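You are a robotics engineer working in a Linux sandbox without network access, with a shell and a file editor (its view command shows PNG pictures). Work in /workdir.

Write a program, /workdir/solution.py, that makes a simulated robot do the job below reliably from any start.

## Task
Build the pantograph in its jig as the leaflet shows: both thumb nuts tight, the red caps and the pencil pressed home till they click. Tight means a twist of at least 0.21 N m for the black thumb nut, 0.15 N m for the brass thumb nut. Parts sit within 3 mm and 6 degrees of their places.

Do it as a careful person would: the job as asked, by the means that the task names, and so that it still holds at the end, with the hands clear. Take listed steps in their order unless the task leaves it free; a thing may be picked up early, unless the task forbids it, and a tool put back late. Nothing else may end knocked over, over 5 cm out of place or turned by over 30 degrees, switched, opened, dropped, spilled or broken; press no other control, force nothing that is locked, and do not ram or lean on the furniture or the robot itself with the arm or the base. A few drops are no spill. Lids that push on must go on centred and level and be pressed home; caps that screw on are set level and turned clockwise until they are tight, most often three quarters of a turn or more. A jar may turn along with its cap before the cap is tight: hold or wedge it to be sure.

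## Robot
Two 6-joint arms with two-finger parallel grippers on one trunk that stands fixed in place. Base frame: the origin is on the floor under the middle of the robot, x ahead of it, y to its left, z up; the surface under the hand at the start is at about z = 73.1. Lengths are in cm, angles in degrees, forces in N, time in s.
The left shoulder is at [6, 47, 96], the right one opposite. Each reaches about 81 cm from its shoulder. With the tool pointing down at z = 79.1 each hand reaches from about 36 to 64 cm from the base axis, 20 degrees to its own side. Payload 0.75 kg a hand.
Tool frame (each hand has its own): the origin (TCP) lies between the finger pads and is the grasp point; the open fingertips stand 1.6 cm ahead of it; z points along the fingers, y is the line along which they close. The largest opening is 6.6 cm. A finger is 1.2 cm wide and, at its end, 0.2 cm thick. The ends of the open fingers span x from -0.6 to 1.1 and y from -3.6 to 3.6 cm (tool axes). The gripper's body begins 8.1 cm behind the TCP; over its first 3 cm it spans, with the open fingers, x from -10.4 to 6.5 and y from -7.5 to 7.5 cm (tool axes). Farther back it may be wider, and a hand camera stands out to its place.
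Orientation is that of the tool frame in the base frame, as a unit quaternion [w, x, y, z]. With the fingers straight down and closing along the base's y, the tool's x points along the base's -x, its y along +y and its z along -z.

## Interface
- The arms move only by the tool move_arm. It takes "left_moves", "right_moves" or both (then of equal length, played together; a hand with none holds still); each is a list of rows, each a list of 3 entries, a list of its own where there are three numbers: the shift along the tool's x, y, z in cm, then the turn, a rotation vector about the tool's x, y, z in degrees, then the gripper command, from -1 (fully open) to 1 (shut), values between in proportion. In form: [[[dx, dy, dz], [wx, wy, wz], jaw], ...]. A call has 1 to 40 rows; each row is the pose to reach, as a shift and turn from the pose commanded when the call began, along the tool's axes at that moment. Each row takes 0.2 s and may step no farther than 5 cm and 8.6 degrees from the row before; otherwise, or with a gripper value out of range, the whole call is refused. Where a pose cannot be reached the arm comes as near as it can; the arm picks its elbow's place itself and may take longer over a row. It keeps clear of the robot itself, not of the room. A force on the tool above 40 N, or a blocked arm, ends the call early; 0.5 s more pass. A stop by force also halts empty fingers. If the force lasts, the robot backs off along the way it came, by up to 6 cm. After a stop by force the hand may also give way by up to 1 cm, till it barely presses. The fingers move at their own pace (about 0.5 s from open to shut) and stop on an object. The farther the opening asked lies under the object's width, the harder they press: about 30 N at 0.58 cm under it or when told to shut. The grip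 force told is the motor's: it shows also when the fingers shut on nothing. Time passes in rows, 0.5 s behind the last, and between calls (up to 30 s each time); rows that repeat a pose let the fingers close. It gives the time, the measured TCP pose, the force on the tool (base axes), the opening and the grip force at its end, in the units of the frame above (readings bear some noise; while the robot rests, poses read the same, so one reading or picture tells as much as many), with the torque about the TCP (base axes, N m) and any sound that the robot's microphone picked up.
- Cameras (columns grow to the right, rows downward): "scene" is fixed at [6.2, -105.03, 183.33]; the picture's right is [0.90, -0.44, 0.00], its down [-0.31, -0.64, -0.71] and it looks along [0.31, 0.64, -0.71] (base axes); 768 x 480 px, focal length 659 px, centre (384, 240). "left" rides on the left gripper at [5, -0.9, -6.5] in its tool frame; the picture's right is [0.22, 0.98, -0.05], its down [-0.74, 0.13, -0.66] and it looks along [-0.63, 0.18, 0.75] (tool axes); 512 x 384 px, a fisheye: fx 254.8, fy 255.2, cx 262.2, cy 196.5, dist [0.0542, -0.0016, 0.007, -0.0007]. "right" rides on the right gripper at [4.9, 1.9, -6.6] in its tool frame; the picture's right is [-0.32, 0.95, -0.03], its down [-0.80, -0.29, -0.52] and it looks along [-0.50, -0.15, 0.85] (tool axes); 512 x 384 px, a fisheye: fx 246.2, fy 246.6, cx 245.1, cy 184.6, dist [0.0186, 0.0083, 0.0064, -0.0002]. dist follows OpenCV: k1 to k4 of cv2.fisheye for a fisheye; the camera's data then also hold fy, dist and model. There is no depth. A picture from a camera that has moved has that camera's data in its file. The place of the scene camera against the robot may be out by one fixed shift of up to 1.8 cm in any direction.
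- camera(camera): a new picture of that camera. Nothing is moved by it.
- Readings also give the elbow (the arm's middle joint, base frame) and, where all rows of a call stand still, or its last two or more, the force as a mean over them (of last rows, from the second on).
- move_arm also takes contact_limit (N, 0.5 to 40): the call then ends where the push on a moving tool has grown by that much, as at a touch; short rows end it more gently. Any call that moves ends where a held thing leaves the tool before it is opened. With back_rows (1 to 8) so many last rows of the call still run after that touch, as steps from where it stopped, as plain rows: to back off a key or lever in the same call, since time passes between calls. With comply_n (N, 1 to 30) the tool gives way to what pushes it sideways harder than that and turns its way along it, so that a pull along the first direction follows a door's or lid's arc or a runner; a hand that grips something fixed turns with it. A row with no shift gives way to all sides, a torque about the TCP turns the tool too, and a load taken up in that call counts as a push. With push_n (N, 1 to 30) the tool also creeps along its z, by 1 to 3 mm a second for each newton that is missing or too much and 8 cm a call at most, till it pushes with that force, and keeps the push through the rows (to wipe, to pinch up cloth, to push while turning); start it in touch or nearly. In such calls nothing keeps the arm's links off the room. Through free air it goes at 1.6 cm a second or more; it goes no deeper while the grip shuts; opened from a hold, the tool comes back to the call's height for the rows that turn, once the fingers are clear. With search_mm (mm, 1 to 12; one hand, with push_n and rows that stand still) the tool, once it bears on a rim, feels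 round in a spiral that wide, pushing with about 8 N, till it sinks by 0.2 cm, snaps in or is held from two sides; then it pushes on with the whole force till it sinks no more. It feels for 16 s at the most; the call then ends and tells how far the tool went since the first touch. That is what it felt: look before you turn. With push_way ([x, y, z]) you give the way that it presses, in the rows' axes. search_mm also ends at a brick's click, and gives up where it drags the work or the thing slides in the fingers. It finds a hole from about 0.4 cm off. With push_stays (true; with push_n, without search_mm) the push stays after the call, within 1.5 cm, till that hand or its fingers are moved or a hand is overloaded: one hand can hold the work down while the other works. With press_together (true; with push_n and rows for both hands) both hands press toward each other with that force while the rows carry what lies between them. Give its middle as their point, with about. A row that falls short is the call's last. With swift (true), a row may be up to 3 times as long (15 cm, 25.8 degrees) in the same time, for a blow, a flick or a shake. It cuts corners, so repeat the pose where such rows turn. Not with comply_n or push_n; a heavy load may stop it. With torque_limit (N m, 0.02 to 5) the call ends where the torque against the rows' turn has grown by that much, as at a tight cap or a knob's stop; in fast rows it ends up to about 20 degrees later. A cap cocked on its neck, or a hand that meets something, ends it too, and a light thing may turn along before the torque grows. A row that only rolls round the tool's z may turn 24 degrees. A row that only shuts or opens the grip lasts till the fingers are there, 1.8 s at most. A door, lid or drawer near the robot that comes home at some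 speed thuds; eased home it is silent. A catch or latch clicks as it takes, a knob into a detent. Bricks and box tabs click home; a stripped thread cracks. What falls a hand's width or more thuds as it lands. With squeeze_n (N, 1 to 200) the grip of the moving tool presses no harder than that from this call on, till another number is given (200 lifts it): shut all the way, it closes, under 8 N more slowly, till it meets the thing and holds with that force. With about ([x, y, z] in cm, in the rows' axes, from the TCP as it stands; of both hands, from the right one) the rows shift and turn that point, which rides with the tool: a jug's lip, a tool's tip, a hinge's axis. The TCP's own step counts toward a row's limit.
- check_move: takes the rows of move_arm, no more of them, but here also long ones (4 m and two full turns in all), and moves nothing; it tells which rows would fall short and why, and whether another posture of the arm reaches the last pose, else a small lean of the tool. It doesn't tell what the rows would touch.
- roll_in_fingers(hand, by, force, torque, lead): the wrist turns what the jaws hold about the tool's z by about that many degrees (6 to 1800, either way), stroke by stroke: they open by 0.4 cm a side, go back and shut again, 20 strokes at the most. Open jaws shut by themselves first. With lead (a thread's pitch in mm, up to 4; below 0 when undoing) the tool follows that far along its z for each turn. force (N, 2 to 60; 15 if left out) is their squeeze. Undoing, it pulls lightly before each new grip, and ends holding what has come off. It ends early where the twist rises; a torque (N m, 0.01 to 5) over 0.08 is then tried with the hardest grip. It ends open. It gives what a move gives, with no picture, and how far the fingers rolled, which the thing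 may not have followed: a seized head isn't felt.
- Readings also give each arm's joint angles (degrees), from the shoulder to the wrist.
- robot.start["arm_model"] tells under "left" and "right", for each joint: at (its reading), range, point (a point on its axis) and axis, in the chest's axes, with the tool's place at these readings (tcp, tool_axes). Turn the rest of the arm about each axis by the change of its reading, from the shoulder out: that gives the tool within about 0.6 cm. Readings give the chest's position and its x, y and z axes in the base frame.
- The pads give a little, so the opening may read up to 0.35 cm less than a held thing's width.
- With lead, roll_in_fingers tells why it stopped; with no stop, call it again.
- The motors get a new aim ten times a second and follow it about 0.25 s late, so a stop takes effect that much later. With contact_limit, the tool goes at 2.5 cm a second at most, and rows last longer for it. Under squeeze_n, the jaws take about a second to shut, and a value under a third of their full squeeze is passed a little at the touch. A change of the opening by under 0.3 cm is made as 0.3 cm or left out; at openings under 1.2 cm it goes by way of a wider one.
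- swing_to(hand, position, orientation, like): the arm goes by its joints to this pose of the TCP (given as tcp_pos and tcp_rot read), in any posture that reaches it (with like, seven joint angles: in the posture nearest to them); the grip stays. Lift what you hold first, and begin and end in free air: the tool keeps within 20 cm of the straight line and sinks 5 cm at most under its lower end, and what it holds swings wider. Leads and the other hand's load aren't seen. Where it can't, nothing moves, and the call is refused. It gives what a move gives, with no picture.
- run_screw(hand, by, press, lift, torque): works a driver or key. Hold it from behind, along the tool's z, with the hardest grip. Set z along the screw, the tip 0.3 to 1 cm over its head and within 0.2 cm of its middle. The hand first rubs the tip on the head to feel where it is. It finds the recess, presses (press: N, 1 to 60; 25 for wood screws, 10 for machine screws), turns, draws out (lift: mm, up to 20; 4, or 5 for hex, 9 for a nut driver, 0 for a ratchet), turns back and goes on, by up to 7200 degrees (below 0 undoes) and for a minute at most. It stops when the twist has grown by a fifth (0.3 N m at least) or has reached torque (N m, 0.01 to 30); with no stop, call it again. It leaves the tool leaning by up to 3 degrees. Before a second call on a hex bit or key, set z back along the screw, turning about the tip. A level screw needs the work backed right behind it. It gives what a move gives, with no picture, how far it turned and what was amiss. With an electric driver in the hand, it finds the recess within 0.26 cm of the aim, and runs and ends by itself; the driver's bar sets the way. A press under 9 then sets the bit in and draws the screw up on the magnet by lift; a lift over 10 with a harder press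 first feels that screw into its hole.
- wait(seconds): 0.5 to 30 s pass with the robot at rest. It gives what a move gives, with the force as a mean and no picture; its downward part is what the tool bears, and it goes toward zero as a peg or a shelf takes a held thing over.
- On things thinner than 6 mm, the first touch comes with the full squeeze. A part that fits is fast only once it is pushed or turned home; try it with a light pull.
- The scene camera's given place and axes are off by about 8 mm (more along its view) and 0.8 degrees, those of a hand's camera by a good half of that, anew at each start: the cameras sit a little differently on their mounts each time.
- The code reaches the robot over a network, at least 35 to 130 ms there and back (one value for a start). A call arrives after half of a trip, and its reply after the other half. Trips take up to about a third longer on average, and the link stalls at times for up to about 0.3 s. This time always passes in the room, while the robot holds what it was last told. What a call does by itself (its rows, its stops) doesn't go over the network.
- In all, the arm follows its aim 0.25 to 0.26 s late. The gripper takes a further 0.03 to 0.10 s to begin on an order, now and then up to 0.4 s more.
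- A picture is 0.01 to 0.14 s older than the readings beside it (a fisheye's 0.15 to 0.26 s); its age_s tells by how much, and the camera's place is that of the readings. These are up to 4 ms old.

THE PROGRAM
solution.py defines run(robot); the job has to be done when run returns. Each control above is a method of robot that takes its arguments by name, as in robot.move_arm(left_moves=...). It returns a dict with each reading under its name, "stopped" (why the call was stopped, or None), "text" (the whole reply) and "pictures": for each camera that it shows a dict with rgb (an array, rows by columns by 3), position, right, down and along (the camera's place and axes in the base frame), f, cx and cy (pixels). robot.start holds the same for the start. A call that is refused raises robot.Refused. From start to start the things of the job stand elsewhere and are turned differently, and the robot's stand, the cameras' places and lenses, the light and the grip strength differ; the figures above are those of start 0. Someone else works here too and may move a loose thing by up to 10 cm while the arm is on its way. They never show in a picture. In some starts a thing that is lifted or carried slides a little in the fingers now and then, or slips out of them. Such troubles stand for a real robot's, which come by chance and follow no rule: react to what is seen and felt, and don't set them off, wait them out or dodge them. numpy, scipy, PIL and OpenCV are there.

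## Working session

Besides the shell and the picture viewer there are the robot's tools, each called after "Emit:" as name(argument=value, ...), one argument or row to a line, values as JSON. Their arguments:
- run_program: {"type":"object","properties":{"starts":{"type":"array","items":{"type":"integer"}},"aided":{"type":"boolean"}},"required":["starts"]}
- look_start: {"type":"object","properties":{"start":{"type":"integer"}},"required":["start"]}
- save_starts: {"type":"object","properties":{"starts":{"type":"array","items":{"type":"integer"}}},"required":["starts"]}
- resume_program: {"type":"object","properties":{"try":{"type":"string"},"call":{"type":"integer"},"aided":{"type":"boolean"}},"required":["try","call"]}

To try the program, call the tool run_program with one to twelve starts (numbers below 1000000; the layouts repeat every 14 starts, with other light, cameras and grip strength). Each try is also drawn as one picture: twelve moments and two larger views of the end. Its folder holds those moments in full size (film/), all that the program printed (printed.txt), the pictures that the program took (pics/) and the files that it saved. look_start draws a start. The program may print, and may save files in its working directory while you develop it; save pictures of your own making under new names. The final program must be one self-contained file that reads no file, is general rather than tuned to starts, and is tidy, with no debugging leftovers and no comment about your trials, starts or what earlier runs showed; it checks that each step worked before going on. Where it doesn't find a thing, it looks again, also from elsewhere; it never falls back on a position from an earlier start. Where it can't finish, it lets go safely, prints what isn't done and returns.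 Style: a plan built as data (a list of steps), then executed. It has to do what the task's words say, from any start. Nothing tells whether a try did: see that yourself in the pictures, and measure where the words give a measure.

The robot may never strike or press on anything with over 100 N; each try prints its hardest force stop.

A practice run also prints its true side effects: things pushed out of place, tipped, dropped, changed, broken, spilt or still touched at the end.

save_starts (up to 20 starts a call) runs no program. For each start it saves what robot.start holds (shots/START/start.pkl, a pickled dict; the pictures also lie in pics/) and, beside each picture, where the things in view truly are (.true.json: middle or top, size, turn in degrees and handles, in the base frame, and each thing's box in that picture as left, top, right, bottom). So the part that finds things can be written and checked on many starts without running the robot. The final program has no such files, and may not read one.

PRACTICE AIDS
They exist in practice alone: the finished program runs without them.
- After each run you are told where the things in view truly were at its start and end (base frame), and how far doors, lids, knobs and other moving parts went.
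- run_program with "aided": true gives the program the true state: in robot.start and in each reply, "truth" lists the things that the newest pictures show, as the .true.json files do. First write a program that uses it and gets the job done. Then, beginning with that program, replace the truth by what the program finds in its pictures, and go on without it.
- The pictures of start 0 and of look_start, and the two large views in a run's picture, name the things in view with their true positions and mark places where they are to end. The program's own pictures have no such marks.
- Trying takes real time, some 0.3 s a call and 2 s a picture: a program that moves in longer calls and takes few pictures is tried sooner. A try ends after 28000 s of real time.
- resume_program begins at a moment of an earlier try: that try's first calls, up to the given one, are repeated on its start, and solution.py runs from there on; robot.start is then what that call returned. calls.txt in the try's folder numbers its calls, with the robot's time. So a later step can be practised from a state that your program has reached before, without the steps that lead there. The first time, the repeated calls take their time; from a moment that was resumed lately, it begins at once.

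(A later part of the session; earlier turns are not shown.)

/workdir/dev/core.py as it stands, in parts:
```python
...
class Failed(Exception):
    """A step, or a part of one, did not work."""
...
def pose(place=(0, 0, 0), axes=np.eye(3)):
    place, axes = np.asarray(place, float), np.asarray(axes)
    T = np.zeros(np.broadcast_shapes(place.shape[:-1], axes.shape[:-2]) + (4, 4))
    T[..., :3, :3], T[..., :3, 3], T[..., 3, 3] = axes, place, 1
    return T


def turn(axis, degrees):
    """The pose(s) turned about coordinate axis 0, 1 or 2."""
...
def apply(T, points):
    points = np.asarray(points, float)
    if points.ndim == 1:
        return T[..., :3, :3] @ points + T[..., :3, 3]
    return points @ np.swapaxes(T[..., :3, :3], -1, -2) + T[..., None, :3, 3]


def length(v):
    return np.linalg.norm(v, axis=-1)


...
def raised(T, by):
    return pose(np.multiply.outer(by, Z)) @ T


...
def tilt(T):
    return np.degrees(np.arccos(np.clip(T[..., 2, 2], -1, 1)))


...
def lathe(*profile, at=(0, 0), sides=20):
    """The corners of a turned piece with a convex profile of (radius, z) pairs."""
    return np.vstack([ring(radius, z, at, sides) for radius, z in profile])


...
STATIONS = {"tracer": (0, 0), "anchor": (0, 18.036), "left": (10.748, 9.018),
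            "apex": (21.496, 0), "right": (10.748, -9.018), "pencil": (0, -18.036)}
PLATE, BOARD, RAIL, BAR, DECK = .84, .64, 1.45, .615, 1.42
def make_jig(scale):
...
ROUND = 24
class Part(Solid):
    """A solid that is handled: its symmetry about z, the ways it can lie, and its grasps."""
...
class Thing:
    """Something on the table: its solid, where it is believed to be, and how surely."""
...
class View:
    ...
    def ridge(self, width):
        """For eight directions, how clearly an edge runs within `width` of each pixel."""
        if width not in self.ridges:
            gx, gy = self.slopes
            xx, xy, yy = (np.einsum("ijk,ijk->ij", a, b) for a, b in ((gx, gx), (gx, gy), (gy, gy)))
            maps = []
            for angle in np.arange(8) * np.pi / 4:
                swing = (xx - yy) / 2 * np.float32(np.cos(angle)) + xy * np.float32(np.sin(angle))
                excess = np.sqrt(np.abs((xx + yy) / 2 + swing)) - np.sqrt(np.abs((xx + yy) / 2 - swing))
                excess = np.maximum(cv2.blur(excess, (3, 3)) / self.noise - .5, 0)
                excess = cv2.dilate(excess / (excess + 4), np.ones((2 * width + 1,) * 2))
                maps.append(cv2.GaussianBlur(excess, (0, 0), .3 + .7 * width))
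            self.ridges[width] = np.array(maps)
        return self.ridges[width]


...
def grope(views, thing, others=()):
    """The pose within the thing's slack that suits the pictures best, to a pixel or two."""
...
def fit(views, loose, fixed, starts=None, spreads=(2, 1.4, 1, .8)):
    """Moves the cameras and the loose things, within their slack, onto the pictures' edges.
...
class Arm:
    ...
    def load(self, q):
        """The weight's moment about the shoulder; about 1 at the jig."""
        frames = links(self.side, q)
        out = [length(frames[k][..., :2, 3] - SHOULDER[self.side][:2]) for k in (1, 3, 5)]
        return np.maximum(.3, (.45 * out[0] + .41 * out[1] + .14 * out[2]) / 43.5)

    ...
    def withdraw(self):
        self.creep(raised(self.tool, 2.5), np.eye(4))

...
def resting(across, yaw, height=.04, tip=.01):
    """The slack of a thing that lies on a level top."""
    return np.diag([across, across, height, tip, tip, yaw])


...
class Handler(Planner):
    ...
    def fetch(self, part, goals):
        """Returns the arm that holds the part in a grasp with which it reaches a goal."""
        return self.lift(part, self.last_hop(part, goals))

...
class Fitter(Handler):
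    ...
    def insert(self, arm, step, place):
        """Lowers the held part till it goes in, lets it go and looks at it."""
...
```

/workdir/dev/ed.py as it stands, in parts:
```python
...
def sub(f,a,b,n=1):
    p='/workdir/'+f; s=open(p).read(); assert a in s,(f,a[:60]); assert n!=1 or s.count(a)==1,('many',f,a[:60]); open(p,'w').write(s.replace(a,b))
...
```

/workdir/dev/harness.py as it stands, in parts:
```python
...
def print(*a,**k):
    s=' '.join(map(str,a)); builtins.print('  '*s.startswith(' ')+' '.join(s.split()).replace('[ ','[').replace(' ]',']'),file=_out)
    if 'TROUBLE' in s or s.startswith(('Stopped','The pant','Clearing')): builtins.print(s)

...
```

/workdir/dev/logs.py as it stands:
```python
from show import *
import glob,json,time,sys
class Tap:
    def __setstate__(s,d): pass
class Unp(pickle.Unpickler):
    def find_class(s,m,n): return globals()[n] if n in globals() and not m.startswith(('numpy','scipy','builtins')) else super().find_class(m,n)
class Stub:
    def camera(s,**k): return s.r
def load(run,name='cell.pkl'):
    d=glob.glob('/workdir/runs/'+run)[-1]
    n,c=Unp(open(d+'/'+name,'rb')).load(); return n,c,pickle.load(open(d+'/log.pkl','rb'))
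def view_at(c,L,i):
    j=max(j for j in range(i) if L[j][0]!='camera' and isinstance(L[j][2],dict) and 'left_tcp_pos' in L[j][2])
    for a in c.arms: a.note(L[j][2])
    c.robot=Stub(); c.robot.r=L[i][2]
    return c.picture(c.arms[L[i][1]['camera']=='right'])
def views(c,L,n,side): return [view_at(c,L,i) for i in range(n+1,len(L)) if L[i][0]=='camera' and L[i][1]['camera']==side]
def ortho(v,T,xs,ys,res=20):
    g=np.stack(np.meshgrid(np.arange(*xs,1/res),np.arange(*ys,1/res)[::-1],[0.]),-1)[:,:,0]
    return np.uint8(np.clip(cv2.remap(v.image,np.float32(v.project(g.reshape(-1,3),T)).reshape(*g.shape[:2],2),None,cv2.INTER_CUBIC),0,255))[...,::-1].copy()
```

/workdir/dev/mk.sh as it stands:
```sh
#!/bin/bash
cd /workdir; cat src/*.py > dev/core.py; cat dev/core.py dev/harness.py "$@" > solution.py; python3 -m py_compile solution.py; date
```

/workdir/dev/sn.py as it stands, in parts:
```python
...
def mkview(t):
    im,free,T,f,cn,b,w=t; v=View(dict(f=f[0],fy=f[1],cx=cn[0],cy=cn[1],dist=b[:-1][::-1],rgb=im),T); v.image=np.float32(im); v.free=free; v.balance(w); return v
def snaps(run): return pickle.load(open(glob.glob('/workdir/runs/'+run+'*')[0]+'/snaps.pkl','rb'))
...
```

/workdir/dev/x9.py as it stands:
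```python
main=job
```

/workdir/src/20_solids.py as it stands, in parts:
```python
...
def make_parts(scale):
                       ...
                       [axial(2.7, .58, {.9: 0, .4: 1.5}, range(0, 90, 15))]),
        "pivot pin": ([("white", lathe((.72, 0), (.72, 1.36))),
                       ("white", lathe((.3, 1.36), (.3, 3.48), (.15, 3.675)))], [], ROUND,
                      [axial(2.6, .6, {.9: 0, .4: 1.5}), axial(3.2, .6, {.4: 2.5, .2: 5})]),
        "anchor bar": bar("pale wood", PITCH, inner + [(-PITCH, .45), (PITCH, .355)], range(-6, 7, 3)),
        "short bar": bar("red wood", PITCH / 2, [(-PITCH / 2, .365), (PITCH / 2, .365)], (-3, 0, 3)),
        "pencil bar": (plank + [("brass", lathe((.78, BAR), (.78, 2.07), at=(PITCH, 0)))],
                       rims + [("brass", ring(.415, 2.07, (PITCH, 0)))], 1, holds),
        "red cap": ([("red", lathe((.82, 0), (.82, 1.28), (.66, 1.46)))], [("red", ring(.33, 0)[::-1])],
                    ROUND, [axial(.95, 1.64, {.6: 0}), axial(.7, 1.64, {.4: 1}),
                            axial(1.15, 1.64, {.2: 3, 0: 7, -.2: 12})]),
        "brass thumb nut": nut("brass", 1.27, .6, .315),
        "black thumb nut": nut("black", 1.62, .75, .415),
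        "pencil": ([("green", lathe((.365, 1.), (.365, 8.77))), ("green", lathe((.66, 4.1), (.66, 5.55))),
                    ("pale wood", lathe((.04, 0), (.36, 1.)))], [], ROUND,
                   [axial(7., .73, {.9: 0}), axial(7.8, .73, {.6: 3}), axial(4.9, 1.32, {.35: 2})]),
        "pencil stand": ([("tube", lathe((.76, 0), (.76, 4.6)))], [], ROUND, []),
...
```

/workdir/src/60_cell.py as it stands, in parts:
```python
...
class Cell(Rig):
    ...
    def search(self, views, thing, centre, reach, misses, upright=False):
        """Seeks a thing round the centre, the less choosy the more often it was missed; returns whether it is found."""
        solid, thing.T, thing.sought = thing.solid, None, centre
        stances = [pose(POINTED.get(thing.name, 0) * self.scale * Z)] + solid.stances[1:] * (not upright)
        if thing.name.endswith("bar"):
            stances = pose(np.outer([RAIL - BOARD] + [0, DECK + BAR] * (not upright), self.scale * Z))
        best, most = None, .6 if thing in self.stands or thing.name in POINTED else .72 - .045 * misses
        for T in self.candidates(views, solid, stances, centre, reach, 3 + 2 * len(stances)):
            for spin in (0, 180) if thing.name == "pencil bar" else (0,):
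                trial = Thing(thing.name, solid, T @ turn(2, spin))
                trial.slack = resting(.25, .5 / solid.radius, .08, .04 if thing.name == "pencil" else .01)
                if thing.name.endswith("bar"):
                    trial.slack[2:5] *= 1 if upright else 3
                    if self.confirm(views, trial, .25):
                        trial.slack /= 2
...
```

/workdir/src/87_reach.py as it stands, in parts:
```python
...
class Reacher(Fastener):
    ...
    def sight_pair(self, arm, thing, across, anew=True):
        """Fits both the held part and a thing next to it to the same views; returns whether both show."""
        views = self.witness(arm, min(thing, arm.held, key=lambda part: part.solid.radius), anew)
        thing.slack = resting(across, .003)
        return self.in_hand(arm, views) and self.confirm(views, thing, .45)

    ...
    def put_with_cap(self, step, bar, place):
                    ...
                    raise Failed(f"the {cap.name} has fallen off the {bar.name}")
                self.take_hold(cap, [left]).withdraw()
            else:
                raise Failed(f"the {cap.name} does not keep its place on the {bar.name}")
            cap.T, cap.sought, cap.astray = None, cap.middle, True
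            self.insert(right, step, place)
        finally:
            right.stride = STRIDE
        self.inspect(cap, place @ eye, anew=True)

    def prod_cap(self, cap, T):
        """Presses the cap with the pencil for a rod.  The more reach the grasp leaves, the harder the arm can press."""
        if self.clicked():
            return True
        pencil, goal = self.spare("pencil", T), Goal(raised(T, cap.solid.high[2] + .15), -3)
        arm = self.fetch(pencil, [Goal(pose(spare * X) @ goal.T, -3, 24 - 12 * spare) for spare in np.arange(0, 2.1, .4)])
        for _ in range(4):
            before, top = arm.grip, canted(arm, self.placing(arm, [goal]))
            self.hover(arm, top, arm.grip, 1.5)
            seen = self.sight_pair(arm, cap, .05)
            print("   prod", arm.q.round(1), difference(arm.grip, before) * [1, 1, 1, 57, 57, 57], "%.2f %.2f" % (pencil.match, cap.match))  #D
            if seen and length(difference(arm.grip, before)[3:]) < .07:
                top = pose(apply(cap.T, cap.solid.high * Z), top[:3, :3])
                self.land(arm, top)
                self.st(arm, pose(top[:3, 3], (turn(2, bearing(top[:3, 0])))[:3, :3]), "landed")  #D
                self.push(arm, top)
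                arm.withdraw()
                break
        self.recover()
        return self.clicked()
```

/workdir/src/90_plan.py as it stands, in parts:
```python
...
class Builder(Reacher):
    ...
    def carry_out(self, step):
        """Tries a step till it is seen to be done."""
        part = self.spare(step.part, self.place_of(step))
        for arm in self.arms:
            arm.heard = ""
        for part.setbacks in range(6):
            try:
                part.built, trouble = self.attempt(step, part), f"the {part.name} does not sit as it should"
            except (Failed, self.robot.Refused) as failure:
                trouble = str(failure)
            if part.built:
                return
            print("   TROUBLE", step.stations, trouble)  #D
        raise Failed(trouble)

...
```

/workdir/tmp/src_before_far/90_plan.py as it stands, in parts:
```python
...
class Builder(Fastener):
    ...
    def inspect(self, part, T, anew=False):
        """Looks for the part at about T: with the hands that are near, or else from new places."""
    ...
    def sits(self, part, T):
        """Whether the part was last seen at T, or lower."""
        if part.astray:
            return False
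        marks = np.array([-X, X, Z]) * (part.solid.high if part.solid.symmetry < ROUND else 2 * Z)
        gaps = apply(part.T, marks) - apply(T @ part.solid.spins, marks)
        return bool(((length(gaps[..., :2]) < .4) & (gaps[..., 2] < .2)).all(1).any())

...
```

View /workdir/tmp/m.png

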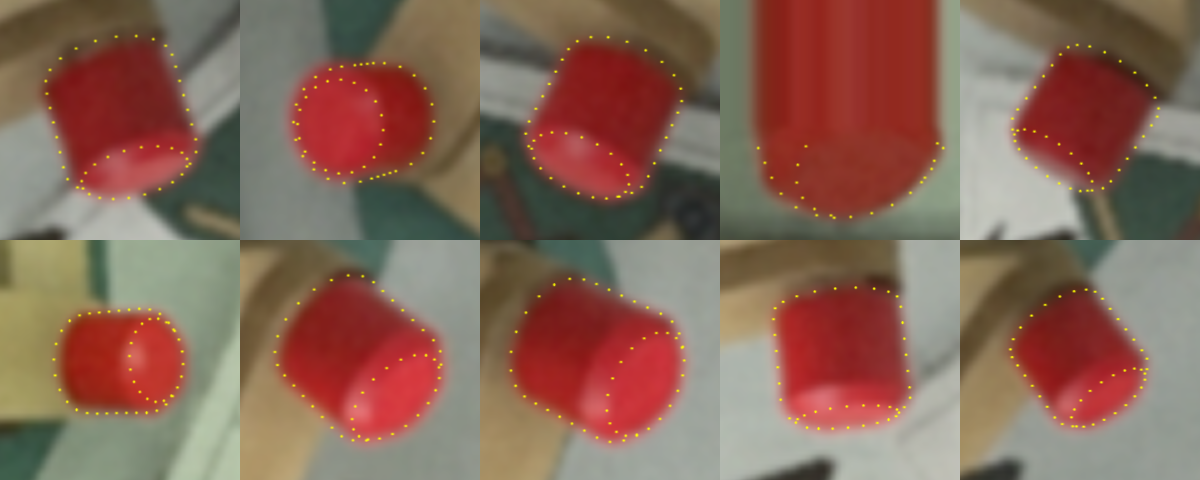

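```bash
cd /workdir && cat > tmp/t43.py <<'E'
import sys; sys.path.insert(0,'/workdir/dev')
from sn import *
np.set_printoptions(precision=2,suppress=True,linewidth=200)
items=[]
for r in ('057_start2','056_start16','056_start33','039_start42','039_start43','039_start45','039_start52'):
    S=snaps(r); items+=[s for s in S if s['name']=='red cap' and s['tag']=='inspect']
print(len(items))
for prof in ([(.82,0),(.82,1.28),(.66,1.46)],[(.82,0),(.82,1.3),(.64,1.46)],[(.81,0),(.81,1.34),(.66,1.46)],[(.8,0),(.8,1.27),(.58,1.46)]):
    out=[]
    for s in items:
        so=Part([("red",lathe(*prof))],[],ROUND,[],s['scale']); V=[mkview(t) for t in s['views']]
        st=min((apply(s['jig'],np.append(STATIONS[k],DECK+2*BAR)*s['scale']) for k in('left','apex','right')),key=lambda p:length(p-s['T'][:3,3]))
        t=Thing('red cap',so,pose(st+.15*Z)); t.slack=resting(.08,.1,.3,.05); j=Thing('jig',make_jig(s['scale']),s['jig'])
        fit(V,[t],[j],[grope(V,t,[j])]); out.append((tilt(t.T),t.match,length(t.T[:2,3]-st[:2]),t.T[2,3]-st[2]))
    out=np.array(out); print(prof[1:],out.mean(0),out.max(0),np.sort(out[:,3])[[0,len(out)//4,-len(out)//4]])
E
python3 tmp/t43.py
```

```text
47
[(0.82, 1.28), (0.66, 1.46)] [4.24 0.74 0.07 0.14] [12.72  0.79  0.22  0.24] [0.02 0.09 0.18]
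[(0.82, 1.3), (0.64, 1.46)] [1.57 0.77 0.06 0.14] [3.28 0.86 0.12 0.26] [0.03 0.08 0.18]
[(0.81, 1.34), (0.66, 1.46)] [2.54 0.76 0.06 0.13] [6.05 0.84 0.13 0.26] [0.02 0.06 0.17]
[(0.8, 1.27), (0.58, 1.46)] [1.59 0.77 0.05 0.17] [3.19 0.84 0.11 0.28] [0.05 0.11 0.21]
```

```bash
cd /workdir && cat > tmp/e.py <<'E'
import sys; sys.path.insert(0,'dev')
from ed import *
sub('src/20_solids.py','(.82, 1.28), (.66, 1.46)','(.82, 1.32), (.63, 1.49)')
sub('src/87_reach.py','''        self.inspect(cap, place @ eye, anew=True)
''','''        self.inspect(cap, place @ eye, anew=True)
        if not self.sits(cap, raised(place @ eye, .3)):
            self.fetch(bar, goals).withdraw()
            raise Failed(f"the {cap.name} has not gone onto its pin")
''')
sub('src/87_reach.py','''            seen = self.sight_pair(arm, cap, .05)''','''            cap.T = raised(T, .15)
            seen = self.sight_pair(arm, cap, .05)''')
sub('src/90_plan.py','range(6)','range(8)')
sub('src/60_cell.py','''        best, most = None, .6 if''','''        if thing.name == "pencil" and misses:
            stances += [turn(1, lean) @ pose(-solid.high * Z * (lean > 90)) for lean in (35, 50, 65, 115, 130)]
        best, most = None, .6 if''')
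E
python3 tmp/e.py; dev/mk.sh dev/x9.py; cat > tmp/t44.py <<'E'
import sys; sys.path.insert(0,'/workdir/dev')
from sn import *
np.set_printoptions(precision=2,suppress=True,linewidth=200)
n,c,L=load('056_start33','cell_1108.pkl')
ix=[i for i in range(1189,1219) if L[i][0]=='camera']; print(ix)
pen=[p for p in c.parts if p.name=='pencil'][0]
for k in (0,1,2):
    V=[view_at(c,L,i) for i in ix[4*k:4*k+4]]
    t=time.time(); print(c.search(V,pen,np.array([47,-19,77.]),(12,20,32)[k],max(k,1)), pen.T is not None and (pen.middle,tilt(pen.T),pen.match), time.time()-t)
E
python3 tmp/t44.py
```

```text
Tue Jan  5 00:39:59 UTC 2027
[1191, 1193, 1195, 1197, 1199, 1201, 1203, 1205, 1207, 1209, 1211, 1213, 1215, 1217]
False False 3.3040499687194824
True (array([ 52.19, -19.79,  74.7 ]), np.float64(60.66065307731726), np.float64(0.5316114400825975)) 3.5499179363250732
True (array([ 52.08, -19.75,  74.69]), np.float64(62.66229221459501), np.float64(0.47340749622902856)) 3.353487253189087
```

```bash
cd /workdir; dev/mk.sh dev/x9.py
```

```text
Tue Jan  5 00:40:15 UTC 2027
```

Emit:
run_program(
  starts=[2,5,16,19,30,33],
  aided=true,
)

```text
start 2: the program ran to its end; ended at 793 s after 311 calls; force stops 0; side effects: none; picture: runs/058_start2/film.png
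truly, at the start (base frame, cm): anchor block middle [72.4, -33.1, 74.6], turned -126.0 degrees; tracer pin middle [64.0, -43.3, 74.8], turned 71.0 degrees; pivot pin middle [58.9, -31.7, 74.9], turned 148.0 degrees; pivot pin middle [56.5, -32.9, 74.9], turned 11.0 degrees; pivot pin middle [54.4, -37.7, 74.9], turned -144.0 degrees; anchor bar middle [37.9, 40.2, 74.3], turned 179.0 degrees; pencil bar middle [39.0, 33.6, 75.0], turned -171.0 degrees; short bar middle [34.3, 28.6, 74.3], turned 15.0 degrees; short bar middle [36.4, 24.0, 74.3], turned -161.0 degrees; black thumb nut middle [69.0, -41.1, 73.9], turned -176.0 degrees; brass thumb nut middle [66.1, -38.1, 73.9], turned -10.0 degrees; pivot cap middle [62.3, -32.7, 73.8], turned -97.0 degrees; pivot cap middle [58.9, -35.9, 73.8], turned -167.0 degrees; pivot cap middle [57.3, -41.3, 73.8], turned -101.0 degrees; green pencil middle [70.0, -45.6, 77.7], turned 159.0 degrees; parts board middle [64.3, -37.1, 75.0], turned -111.0 degrees
truly, at the end (base frame, cm): anchor block middle [46.4, 17.1, 74.9], turned -87.0 degrees; tracer pin middle [47.2, 0.1, 75.1], turned 95.0 degrees; pivot pin middle [67.5, 1.2, 75.2], turned -117.0 degrees; pivot pin middle [56.9, 9.1, 75.2], turned 84.0 degrees; pivot pin middle [57.8, -7.9, 75.2], turned -117.0 degrees; anchor bar middle [36.3, -3.6, 73.5], turned 122.0 degrees; pencil bar middle [39.0, 33.6, 75.0], turned -171.0 degrees; short bar middle [34.3, 28.6, 74.3], turned 15.0 degrees; short bar middle [36.5, 24.1, 74.3], turned -161.0 degrees; pivot cap middle [62.3, -32.6, 73.8], turned -97.0 degrees; pivot cap middle [58.9, -35.9, 73.8], turned -167.0 degrees; pivot cap middle [57.2, -41.2, 73.8], turned -101.0 degrees; green pencil middle [69.9,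 -45.5, 77.7], turned 159.0 degrees; parts board middle [40.9, 33.7, 73.3], turned -72.0 degrees
   TROUBLE ['anchor', 'apex'] the anchor bar cannot reach its place as it is held
   TROUBLE ['anchor', 'apex'] the anchor bar slipped from the fingers
   TROUBLE ['anchor', 'apex'] no grasp takes the anchor bar to its place
   TROUBLE ['anchor', 'apex'] no grasp takes the anchor bar to its place
   TROUBLE ['anchor', 'apex'] no grasp takes the anchor bar to its place
   TROUBLE ['anchor', 'apex'] no grasp takes the anchor bar to its place
   TROUBLE ['anchor', 'apex'] no grasp takes the anchor bar to its place
   TROUBLE ['anchor', 'apex'] no grasp takes the anchor bar to its place
Stopped: no grasp takes the anchor bar to its place

start 5: the program ran to its end; ended at 819 s after 348 calls; force stops 0; side effects: none; picture: runs/058_start5/film.png
truly, at the start (base frame, cm): anchor block middle [63.4, -32.1, 74.6], turned 23.0 degrees; tracer pin middle [57.6, -41.7, 74.9], turned 0.0 degrees; pivot pin middle [46.9, -28.0, 74.9], turned -27.0 degrees; pivot pin middle [48.9, -34.7, 74.9], turned 133.0 degrees; pivot pin middle [48.4, -40.5, 74.9], turned -147.0 degrees; anchor bar middle [46.7, 41.0, 74.2], turned 21.0 degrees; pencil bar middle [46.4, 36.6, 74.9], turned -160.0 degrees; short bar middle [42.2, 28.9, 74.2], turned -160.0 degrees; short bar middle [43.3, 23.6, 74.2], turned -149.0 degrees; black thumb nut middle [63.5, -38.7, 73.9], turned -85.0 degrees; brass thumb nut middle [56.6, -38.3, 73.9], turned 110.0 degrees; pivot cap middle [51.4, -27.9, 73.8], turned 17.0 degrees; pivot cap middle [52.8, -33.6, 73.8], turned -42.0 degrees; pivot cap middle [52.9, -42.0, 73.8], turned 163.0 degrees; green pencil middle [64.2, -42.1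, 77.8], turned 177.0 degrees; parts board middle [56.0, -35.6, 75.0], turned -93.0 degrees
truly, at the end (base frame, cm): anchor block middle [45.4, 16.4, 74.9], turned 93.0 degrees; tracer pin middle [46.1, -1.2, 75.2], turned 2.0 degrees; pivot pin middle [67.0, -0.3, 75.2], turned 65.0 degrees; pivot pin middle [56.1, 8.0, 75.2], turned -106.0 degrees; pivot pin middle [56.9, -9.5, 75.2], turned -119.0 degrees; anchor bar middle [56.1, 8.0, 75.1], turned -37.0 degrees; pencil bar middle [32.7, 0.3, 73.5], turned -90.0 degrees; short bar middle [51.1, 3.5, 75.7], turned 43.0 degrees; short bar middle [51.4, -5.3, 75.1], turned 143.0 degrees; brass thumb nut middle [56.5, -38.3, 73.9], turned 110.0 degrees; pivot cap middle [51.3, -27.9, 73.8], turned 17.0 degrees; pivot cap middle [52.7, -33.6, 73.8], turned -42.0 degrees; pivot cap middle [52.7, -42.0, 73.8], turned 163.0 degrees; green pencil middle [64.1, -42.1, 77.8], turned 176.0 degrees; parts board middle [49.1, 33.5, 73.2], turned -76.0 degrees; parts board middle [55.8, -35.5, 75.0], turned -93.0 degrees
   TROUBLE ['apex', 'pencil'] the pencil bar slipped from the fingers
   TROUBLE ['apex', 'pencil'] no grasp takes the red cap to its place
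   TROUBLE ['apex', 'pencil'] no grasp takes the red cap to its place
   TROUBLE ['apex', 'pencil'] no grasp takes the red cap to its place
   TROUBLE ['apex', 'pencil'] no grasp takes the red cap to its place
   TROUBLE ['apex', 'pencil'] no grasp takes the red cap to its place
   TROUBLE ['apex', 'pencil'] no grasp takes the red cap to its place
   TROUBLE ['apex', 'pencil'] no grasp takes the red cap to its place
Stopped: no grasp takes the red cap to its place

start 16: the program ran to its end; ended at 1244 s after 570 calls; force stops 0; side effects: none; picture: runs/058_start16/film.png
truly, at the start (base frame, cm): anchor block middle [72.4, -33.2, 74.6], turned -126.0 degrees; tracer pin middle [64.0, -43.3, 74.8], turned 71.0 degrees; pivot pin middle [58.9, -31.7, 74.9], turned 148.0 degrees; pivot pin middle [56.5, -32.9, 74.9], turned 11.0 degrees; pivot pin middle [54.3, -37.8, 74.9], turned -144.0 degrees; anchor bar middle [37.9, 40.2, 74.3], turned 179.0 degrees; pencil bar middle [39.0, 33.6, 75.0], turned -171.0 degrees; short bar middle [34.3, 28.6, 74.3], turned 15.0 degrees; short bar middle [36.5, 24.0, 74.3], turned -161.0 degrees; black thumb nut middle [69.0, -41.1, 73.9], turned -176.0 degrees; brass thumb nut middle [66.0, -38.1, 73.9], turned -10.0 degrees; pivot cap middle [62.3, -32.7, 73.8], turned -97.0 degrees; pivot cap middle [58.9, -36.0, 73.8], turned -167.0 degrees; pivot cap middle [57.2, -41.3, 73.8], turned -101.0 degrees; green pencil middle [70.0, -45.6, 77.7], turned 159.0 degrees; large compass middle [44.5, -100.1, 74.5], turned -64.0 degrees
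truly, at the end (base frame, cm): 
   TROUBLE ['anchor', 'apex'] the anchor bar cannot reach its place as it is held
   TROUBLE ['apex', 'pencil'] the red cap has fallen off the pencil bar
   TROUBLE ['apex', 'pencil'] no grasp takes the red cap to its place
   TROUBLE ['apex', 'pencil'] no grasp takes the red cap to its place
   TROUBLE ['apex', 'pencil'] no grasp takes the red cap to its place
   TROUBLE ['apex', 'pencil'] no grasp takes the red cap to its place
   TROUBLE ['apex', 'pencil'] no grasp takes the red cap to its place
   TROUBLE ['apex', 'pencil'] no grasp takes the red cap to its place
   TROUBLE ['apex', 'pencil'] no grasp takes the red cap to its place
Stopped: no grasp takes the red cap to its place

start 19: the program ran to its end; ended at 900 s after 361 calls; force stops 0; side effects: none; picture: runs/058_start19/film.png
truly, at the start (base frame, cm): anchor block middle [63.4, -32.1, 74.6], turned 23.0 degrees; tracer pin middle [57.6, -41.7, 74.9], turned 0.0 degrees; pivot pin middle [46.9, -28.0, 74.9], turned -27.0 degrees; pivot pin middle [48.9, -34.7, 74.9], turned 133.0 degrees; pivot pin middle [48.4, -40.5, 74.9], turned -147.0 degrees; anchor bar middle [46.7, 41.0, 74.2], turned 21.0 degrees; pencil bar middle [46.4, 36.6, 74.9], turned -160.0 degrees; short bar middle [42.2, 28.9, 74.2], turned -160.0 degrees; short bar middle [43.3, 23.6, 74.2], turned -149.0 degrees; black thumb nut middle [63.5, -38.7, 73.9], turned -85.0 degrees; brass thumb nut middle [56.6, -38.3, 73.9], turned 110.0 degrees; pivot cap middle [51.4, -27.9, 73.8], turned 17.0 degrees; pivot cap middle [52.8, -33.6, 73.8], turned -42.0 degrees; pivot cap middle [52.9, -42.0, 73.8], turned 163.0 degrees; green pencil middle [64.2, -42.1, 77.8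], turned 177.0 degrees; parts board middle [56.0, -35.6, 75.0], turned -93.0 degrees
truly, at the end (base frame, cm): anchor block middle [45.3, 16.3, 74.9], turned 93.0 degrees; tracer pin middle [46.1, -1.1, 75.2], turned 2.0 degrees; pivot pin middle [67.0, -0.2, 75.2], turned 32.0 degrees; pivot pin middle [56.2, 8.1, 75.2], turned -104.0 degrees; pivot pin middle [56.9, -9.5, 75.2], turned -117.0 degrees; anchor bar middle [56.2, 8.1, 75.1], turned -37.0 degrees; pencil bar middle [44.1, 21.3, 74.9], turned -127.0 degrees; short bar middle [51.1, 3.5, 75.7], turned 43.0 degrees; short bar middle [51.6, -5.4, 75.1], turned 143.0 degrees; black thumb nut middle [63.5, -38.7, 73.9], turned -85.0 degrees; brass thumb nut middle [56.6, -38.3, 73.9], turned 110.0 degrees; pivot cap middle [51.3, -27.9, 73.8], turned 17.0 degrees; pivot cap middle [52.8, -33.6, 73.8], turned -42.0 degrees; pivot cap middle [52.8, -42.0, 73.8], turned 163.0 degrees; green pencil middle [64.1, -42.1, 77.8], turned 177.0 degrees; parts board middle [49.1, 33.5, 73.2], turned -76.0 degrees
   TROUBLE ['apex', 'pencil'] the pencil bar slipped from the fingers
   TROUBLE ['apex', 'pencil'] the pencil bar is nowhere to be seen
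   TROUBLE ['apex', 'pencil'] no grasp takes the pencil bar to its place
   TROUBLE ['apex', 'pencil'] no grasp takes the pencil bar to its place
   TROUBLE ['apex', 'pencil'] no grasp takes the pencil bar to its place
   TROUBLE ['apex', 'pencil'] no grasp takes the pencil bar to its place
   TROUBLE ['apex', 'pencil'] no grasp takes the pencil bar to its place
   TROUBLE ['apex', 'pencil'] no grasp takes the pencil bar to its place
Stopped: no grasp takes the pencil bar to its place

start 30: the program ran to its end; ended at 2476 s after 1236 calls; force stops 0; side effects: none; picture: runs/058_start30/film.png
truly, at the start (base frame, cm): anchor block middle [72.4, -33.1, 74.6], turned -126.0 degrees; tracer pin middle [64.0, -43.3, 74.8], turned 71.0 degrees; pivot pin middle [58.9, -31.7, 74.9], turned 148.0 degrees; pivot pin middle [56.5, -32.9, 74.9], turned 11.0 degrees; pivot pin middle [54.4, -37.7, 74.9], turned -144.0 degrees; anchor bar middle [37.9, 40.2, 74.3], turned 179.0 degrees; pencil bar middle [39.0, 33.6, 75.0], turned -171.0 degrees; short bar middle [34.3, 28.6, 74.3], turned 15.0 degrees; short bar middle [36.4, 24.0, 74.3], turned -161.0 degrees; black thumb nut middle [69.0, -41.1, 73.9], turned -176.0 degrees; brass thumb nut middle [66.1, -38.1, 73.9], turned -10.0 degrees; pivot cap middle [62.3, -32.7, 73.8], turned -97.0 degrees; pivot cap middle [58.9, -35.9, 73.8], turned -167.0 degrees; pivot cap middle [57.3, -41.3, 73.8], turned -101.0 degrees; green pencil middle [70.0, -45.6, 77.7], turned 159.0 degrees; parts board middle [64.3, -37.1, 75.0], turned -111.0 degrees
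truly, at the end (base frame, cm): anchor block middle [46.4, 17.1, 74.9], turned -87.0 degrees; tracer pin middle [47.2, 0.1, 75.1], turned 93.0 degrees; pivot pin middle [67.5, 1.1, 75.2], turned -117.0 degrees; pivot pin middle [56.9, 9.1, 75.2], turned 83.0 degrees; pivot pin middle [57.7, -7.9, 75.1], turned -118.0 degrees; anchor bar middle [56.9, 9.1, 75.1], turned -37.0 degrees; pencil bar middle [33.5, 2.2, 73.5], turned -92.0 degrees; short bar middle [52.0, 4.6, 75.7], turned -137.0 degrees; short bar middle [52.5, -4.0, 75.1], turned -38.0 degrees; black thumb nut middle [68.9, -41.0, 73.9], turned -177.0 degrees; brass thumb nut middle [66.0, -38.0, 73.9], turned -10.0 degrees; pivot cap middle [26.6, 1.8, 73.2], turned 79.0 degrees; pivot cap middle [24.4, -3.3, 73.3], turned 45.0 degrees; pivot cap middle [30.6, 15.8, 73.2], turned -49.0 degrees; green pencil middle [69.9, -45.5, 77.7], turned 159.0 degrees; parts board middle [40.9, 33.7, 73.3], turned -72.0 degrees
   TROUBLE ['anchor', 'apex'] the anchor bar cannot reach its place as it is held
   TROUBLE ['apex', 'pencil'] the red cap does not keep its place on the pencil bar
   TROUBLE ['apex', 'pencil'] the red cap does not keep its place on the pencil bar
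   TROUBLE ['apex', 'pencil'] the red cap is not where it was
   TROUBLE ['apex', 'pencil'] the red cap is not where it was
   TROUBLE ['apex', 'pencil'] the red cap has fallen off the pencil bar
   TROUBLE ['apex', 'pencil'] the red cap has fallen off the pencil bar
   TROUBLE ['apex', 'pencil'] the pencil bar slipped from the fingers
   TROUBLE ['apex', 'pencil'] the red cap has not gone onto its pin
Stopped: the red cap has not gone onto its pin

start 33: the program ran to its end; ended at 963 s after 441 calls; force stops 0; side effects: none; picture: runs/058_start33/film.png
truly, at the start (base frame, cm): anchor block middle [63.3, -32.1, 74.6], turned 23.0 degrees; tracer pin middle [57.6, -41.7, 74.9], turned 0.0 degrees; pivot pin middle [46.9, -28.0, 74.9], turned -27.0 degrees; pivot pin middle [48.9, -34.7, 74.9], turned 133.0 degrees; pivot pin middle [48.4, -40.5, 74.9], turned -147.0 degrees; anchor bar middle [46.7, 41.0, 74.2], turned 21.0 degrees; pencil bar middle [46.4, 36.6, 74.9], turned -160.0 degrees; short bar middle [42.2, 28.9, 74.2], turned -160.0 degrees; short bar middle [43.3, 23.6, 74.2], turned -149.0 degrees; black thumb nut middle [63.5, -38.7, 73.9], turned -85.0 degrees; brass thumb nut middle [56.6, -38.3, 73.9], turned 110.0 degrees; pivot cap middle [51.4, -27.9, 73.8], turned 17.0 degrees; pivot cap middle [52.8, -33.6, 73.8], turned -42.0 degrees; pivot cap middle [52.8, -42.0, 73.8], turned 163.0 degrees; green pencil middle [64.2, -42.1, 77.8], turned 177.0 degrees; parts board middle [56.0, -35.6, 75.0], turned -93.0 degrees
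truly, at the end (base frame, cm): anchor block middle [45.4, 16.4, 74.9], turned 93.0 degrees; tracer pin middle [46.1, -1.2, 75.2], turned -87.0 degrees; pivot pin middle [66.9, -0.3, 75.2], turned 63.0 degrees; pivot pin middle [56.1, 8.1, 75.2], turned -107.0 degrees; pivot pin middle [57.0, -9.5, 75.2], turned -118.0 degrees; anchor bar middle [56.1, 8.0, 75.1], turned -38.0 degrees; pencil bar middle [32.7, 0.3, 73.5], turned -90.0 degrees; short bar middle [51.0, 3.4, 75.7], turned 43.0 degrees; short bar middle [51.5, -5.4, 75.1], turned 143.0 degrees; black thumb nut middle [63.5, -38.7, 73.9], turned -85.0 degrees; brass thumb nut middle [56.6, -38.3, 73.9], turned 110.0 degrees; pivot cap middle [51.3, -27.9, 73.8], turned 17.0 degrees; pivot cap middle [60.2, -35.7, 73.8], turned -37.0 degrees; pivot cap middle [52.8, -42.0, 73.8], turned 163.0 degrees; green pencil middle [64.1, -42.1, 77.8], turned 177.0 degrees; parts board middle [49.1, 33.5, 73.2], turned -76.0 degrees
   TROUBLE ['tracer'] the tracer pin does not go in
   TROUBLE ['tracer'] the tracer pin is not where it was
   TROUBLE ['apex', 'pencil'] no grasp takes the red cap to its place
   TROUBLE ['apex', 'pencil'] no grasp takes the red cap to its place
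   TROUBLE ['apex', 'pencil'] no grasp takes the red cap to its place
   TROUBLE ['apex', 'pencil'] no grasp takes the red cap to its place
   TROUBLE ['apex', 'pencil'] no grasp takes the red cap to its place
   TROUBLE ['apex', 'pencil'] no grasp takes the red cap to its place
   TROUBLE ['apex', 'pencil'] no grasp takes the red cap to its place
   TROUBLE ['apex', 'pencil'] no grasp takes the red cap to its place
Stopped: no grasp takes the red cap to its place
```

```bash
cd /workdir; awk '/^[0-9]+ pencil bar/,0' runs/058_start16/trace.txt | cut -c1-140 | head -30; awk '/^[0-9]+ pencil bar/,0' runs/058_start30/trace.txt | cut -c1-140 | grep -v pair | head -75
```

```text
460 pencil bar ['apex', 'pencil']
  picked left w 1.79/1.86 m 0.90 lean 10 [-0.04 -0. 0.34] [-0.02 -0. 0.4]
  picked right w 1.46/1.55 m 0.87 lean 0 [-0.01 0. 0.4] [0. 0. 0.33]
  picked left w 1.46/1.55 m 0.84 lean 35 [-0.31 0.12 0.47] [-0.31 0.1 0.43]
  picked right w 1.79/1.86 m 0.87 lean 20 [0.04 -0. 0.39] [0.04 -0. 0.4]
  pair pencil bar 0.82 [-0.01 -0. -0.01 -0. -0.04 -0.08]
  pair red cap 0.72 [-0.13 0.11 0.05 8.38 4.78 0.98]
  perched [-0.01 0.01 0.06] [-32. 65. 37. -28. 46. 51.] [33. 59. 45. 14. 58. -46.]
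  rides True 0.79 [0.14 0.12 0.02] 2.3
  picked left w 1.46/1.55 m 0.67 lean 45 [0.1 0.28 0.37] [0.14 0.38 0.5]
  pair pencil bar 0.83 [-0.01 -0.01 -0.01 -0.64 -0.15 0.02]
  pair red cap 0.62 [-0.1 0.02 -0.11 0.12 -0.42 -0.04]
  perched [-0.02 -0.07 0.21] [-38. 56. 60. 4. 16. -3.] [33. 59. 45. 14. 58. -46.]
  rides True 0.80 [0.05 -0.04 0.06] 2.0
  rides False 0.17 [-0.03 -0.01 0.07] 3.0
  rides False 0.21 [0.04 0.03 -0.03] 1.3
  TROUBLE ['apex', 'pencil'] the red cap has fallen off the pencil bar
  TROUBLE ['apex', 'pencil'] no grasp takes the red cap to its place
  TROUBLE ['apex', 'pencil'] no grasp takes the red cap to its place
  TROUBLE ['apex', 'pencil'] no grasp takes the red cap to its place
  TROUBLE ['apex', 'pencil'] no grasp takes the red cap to its place
  TROUBLE ['apex', 'pencil'] no grasp takes the red cap to its place
  TROUBLE ['apex', 'pencil'] no grasp takes the red cap to its place
  TROUBLE ['apex', 'pencil'] no grasp takes the red cap to its place
Stopped: no grasp takes the red cap to its place
Not done: pencil bar at apex-pencil, red cap at apex, red cap at left, red cap at right, brass thumb nut at tracer, black thumb nut at ancho
cpu 65 calls 570
375 pencil bar ['apex', 'pencil']
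  picked left w 1.79/1.87 m 0.91 lean 9 [-0.04 -0. 0.41] [-0.02 0. 0.4]
  picked right w 1.46/1.55 m 0.88 lean 0 [-0.01 0.01 0.33] [0. 0. 0.33]
  picked left w 1.46/1.55 m 0.81 lean 40 [-0.25 0.3 0.46] [-0.22 0.29 0.46]
  picked right w 1.76/1.87 m 0.83 lean 20 [-0.05 -0. 0.46] [0.04 -0. 0.4]
  perched [0.07 -0.07 0.11] [-37. 59. 52. -2. 26. 1.] [33. 62. 40. 13. 63. -43.]
  rides True 0.78 [0.15 0.51 0.04] 1.3
  picked left w 1.46/1.55 m 0.73 lean 40 [0.09 0.27 0.34] [0.12 0.34 0.46]
  perched [0.01 -0.01 0.05] [-37. 58. 57. -3. 19. 3.] [33. 62. 40. 13. 63. -43.]
  rides True 0.73 [0.04 0.25 0.05] 2.8
  picked left w 1.46/1.55 m 0.70 lean 40 [0.12 0.35 0.42] [0.12 0.34 0.46]
  perched [-0.08 0.07 -0.07] [-37. 59. 56. -2. 20. 1.] [33. 62. 40. 13. 63. -43.]
  rides True 0.77 [0. 0.09 0.06] 4.1
  rides True 0.68 [-0.06 0.15 -0.05] 7.3
  rides True 0.71 [0.01 0.15 -0.03] 2.4
  picked left w 1.46/1.55 m 0.67 lean 40 [0.07 0.19 1.03] [0.04 0.11 0.94]
  perched [0.09 0.02 0.24] [-37. 60. 50. -2. 31. 1.] [32. 62. 40. 16. 63. -45.]
  rides True 0.76 [-0.2 -0.05 0.13] 2.6
  picked left w 1.46/1.55 m 0.67 lean 40 [0.15 0.4 0.54] [0.12 0.34 0.46]
  TROUBLE ['apex', 'pencil'] the red cap does not keep its place on the pencil bar
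  picked left w 1.46/1.55 m 0.82 lean 40 [0.14 0.39 0.41] [0.12 0.34 0.46]
  picked right w 1.76/1.87 m 0.83 lean 20 [0.06 -0. 0.4] [0.04 -0. 0.4]
  perched [-0.02 0.02 0.] [-38. 59. 53. 4. 22. -2.] [33. 61. 42. 13. 61. -44.]
  rides True 0.60 [0.1 0.36 0.24] 1.8
  picked left w 1.46/1.55 m 0.63 lean 40 [0.17 0.44 0.53] [0.12 0.34 0.46]
  perched [0.02 -0.01 0.1] [-38. 57. 58. 10. 17. -7.] [33. 61. 42. 13. 61. -44.]
  rides True 0.73 [0.1 0.49 0.07] 2.6
  picked left w 1.48/1.55 m 0.73 lean 45 [0.11 0.3 0.4] [0.13 0.38 0.5]
  perched [-0.02 -0.02 0.09] [-37. 56. 63. -9. 12. 7.] [33. 61. 42. 13. 61. -44.]
  rides True 0.48 [-0.09 -0.36 0.18] 3.9
  picked left w 1.46/1.55 m 0.65 lean 35 [0.1 0.27 0.42] [0.11 0.31 0.43]
  perched [-0.13 0.04 -0.01] [-37. 61. 50. -7. 29. 4.] [33. 61. 42. 13. 61. -44.]
  rides True 0.73 [-0.02 -0.25 0.25] 6.5
  picked left w 1.46/1.55 m 0.60 lean 35 [0.05 0.15 0.28] [0.11 0.31 0.43]
  TROUBLE ['apex', 'pencil'] the red cap does not keep its place on the pencil bar
  picked right w 1.46/1.55 m 0.83 lean 0 [-0.15 -0.01 0.3] [0. -0. 0.33]
  picked left w 1.46/1.55 m 0.84 lean 35 [-0.22 -0.21 0.4] [-0.24 -0.22 0.43]
  picked right w 1.79/1.87 m 0.83 lean 20 [0.09 -0. 0.38] [0.04 -0. 0.4]
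  perched [0.08 -0.19 0.32] [-38. 67. 30. 1. 50. -0.] [33. 61. 42. 12. 61. -43.]
  rides True 0.64 [0.18 -0.08 0.45] 2.4
  picked left w 1.43/1.55 m 0.49 lean 40 [0.12 0.31 0.45] [0.12 0.34 0.46]
  perched [0.04 0.04 0.08] [-38. 57. 56. 8. 21. -6.] [33. 61. 42. 12. 61. -43.]
  rides True 0.53 [0.07 0.11 0.58] 2.2
  TROUBLE ['apex', 'pencil'] the red cap is not where it was
  picked right w 1.46/1.55 m 0.84 lean 100 [-0.42 0. 0.72] [-0.37 0. 0.73]
  TROUBLE ['apex', 'pencil'] the red cap is not where it was
  picked right w 1.46/1.55 m 0.88 lean 0 [0.05 0.02 0.34] [0. -0. 0.33]
  picked left w 1.48/1.55 m 0.80 lean 40 [-0.44 -0.14 0.46] [-0.35 -0.1 0.46]
  picked right w 1.79/1.87 m 0.84 lean 15 [-0.07 0. 0.43] [0.03 0. 0.4]
  perched [0. -0.02 0.02] [-38. 59. 51. 0. 28. -0.] [34. 65. 32. 10. 68. -41.]
  rides True 0.66 [0.09 -0.08 0.41] 1.8
  picked left w 1.46/1.55 m 0.64 lean 40 [0.16 0.41 0.5] [0.12 0.34 0.46]
  perched [0.01 -0. 0.01] [-38. 58. 57. 7. 18. -5.] [34. 65. 32. 10. 68. -41.]
  rides False 0.16 [-0.08 -0.02 0.42] 2.1
  TROUBLE ['apex', 'pencil'] the red cap has fallen off the pencil bar
  picked left w 1.46/1.55 m 0.75 lean 135 [-0.13 0.05 1.31] [-0.13 0.03 1.22]
  picked left w 1.46/1.55 m 0.84 lean 90 [-0.35 0.1 0.7] [-0.36 0.1 0.66]
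  picked left w 1.46/1.55 m 0.75 lean 50 [-0.42 0.12 0.37] [-0.28 0.08 0.42]
  picked right w 1.74/1.87 m 0.83 lean 10 [2.81 -0.01 0.45] [2.86 -0. 0.4]
  perched [-0.03 0.05 0.03] [-38. 55. 63. 7. 13. -6.] [34. 64. 34. 5. 74. -40.]
  rides True 0.72 [-0.17 -0.4 0.17] 2.3
  picked left w 1.48/1.55 m 0.71 lean 39 [0.2 0.28 0.38] [0.21 0.3 0.46]
  perched [-0.04 0.02 -0.01] [-38. 58. 58. 4. 19. -3.] [34. 64. 34. 5. 74. -40.]
  rides True 0.73 [-0.01 0.04 0.25] 1.8
  rides False 0.00 [0.03 0.09 -0.04] 3.4
  rides True 0.72 [0.08 0.3 0.03] 0.3
  picked left w 1.48/1.55 m 0.74 lean 39 [0.07 0.19 0.31] [0.12 0.34 0.46]
  perched [-0. -0.02 0.11] [-37. 59. 52. -2. 28. 1.] [33. 64. 34. 8. 74. -40.]
  rides True 0.76 [-0.06 -0.15 0.1] 2.6
  picked left w 1.46/1.55 m 0.72 lean 39 [0.01 0.14 0.13] [0.03 0.36 0.46]
  perched [0.1 -0. 0.11] [-37. 60. 53. -6. 25. 3.] [33. 64. 34. 8. 74. -40.]
  rides True 0.78 [0. 0.07 0.38] 5.4
  rides False 0.22 [0.04 0.14 -0.06] 10.2
  rides False 0.24 [-0.02 -0.08 -0.37] 5.4
  TROUBLE ['apex', 'pencil'] the red cap has fallen off the pencil bar
```

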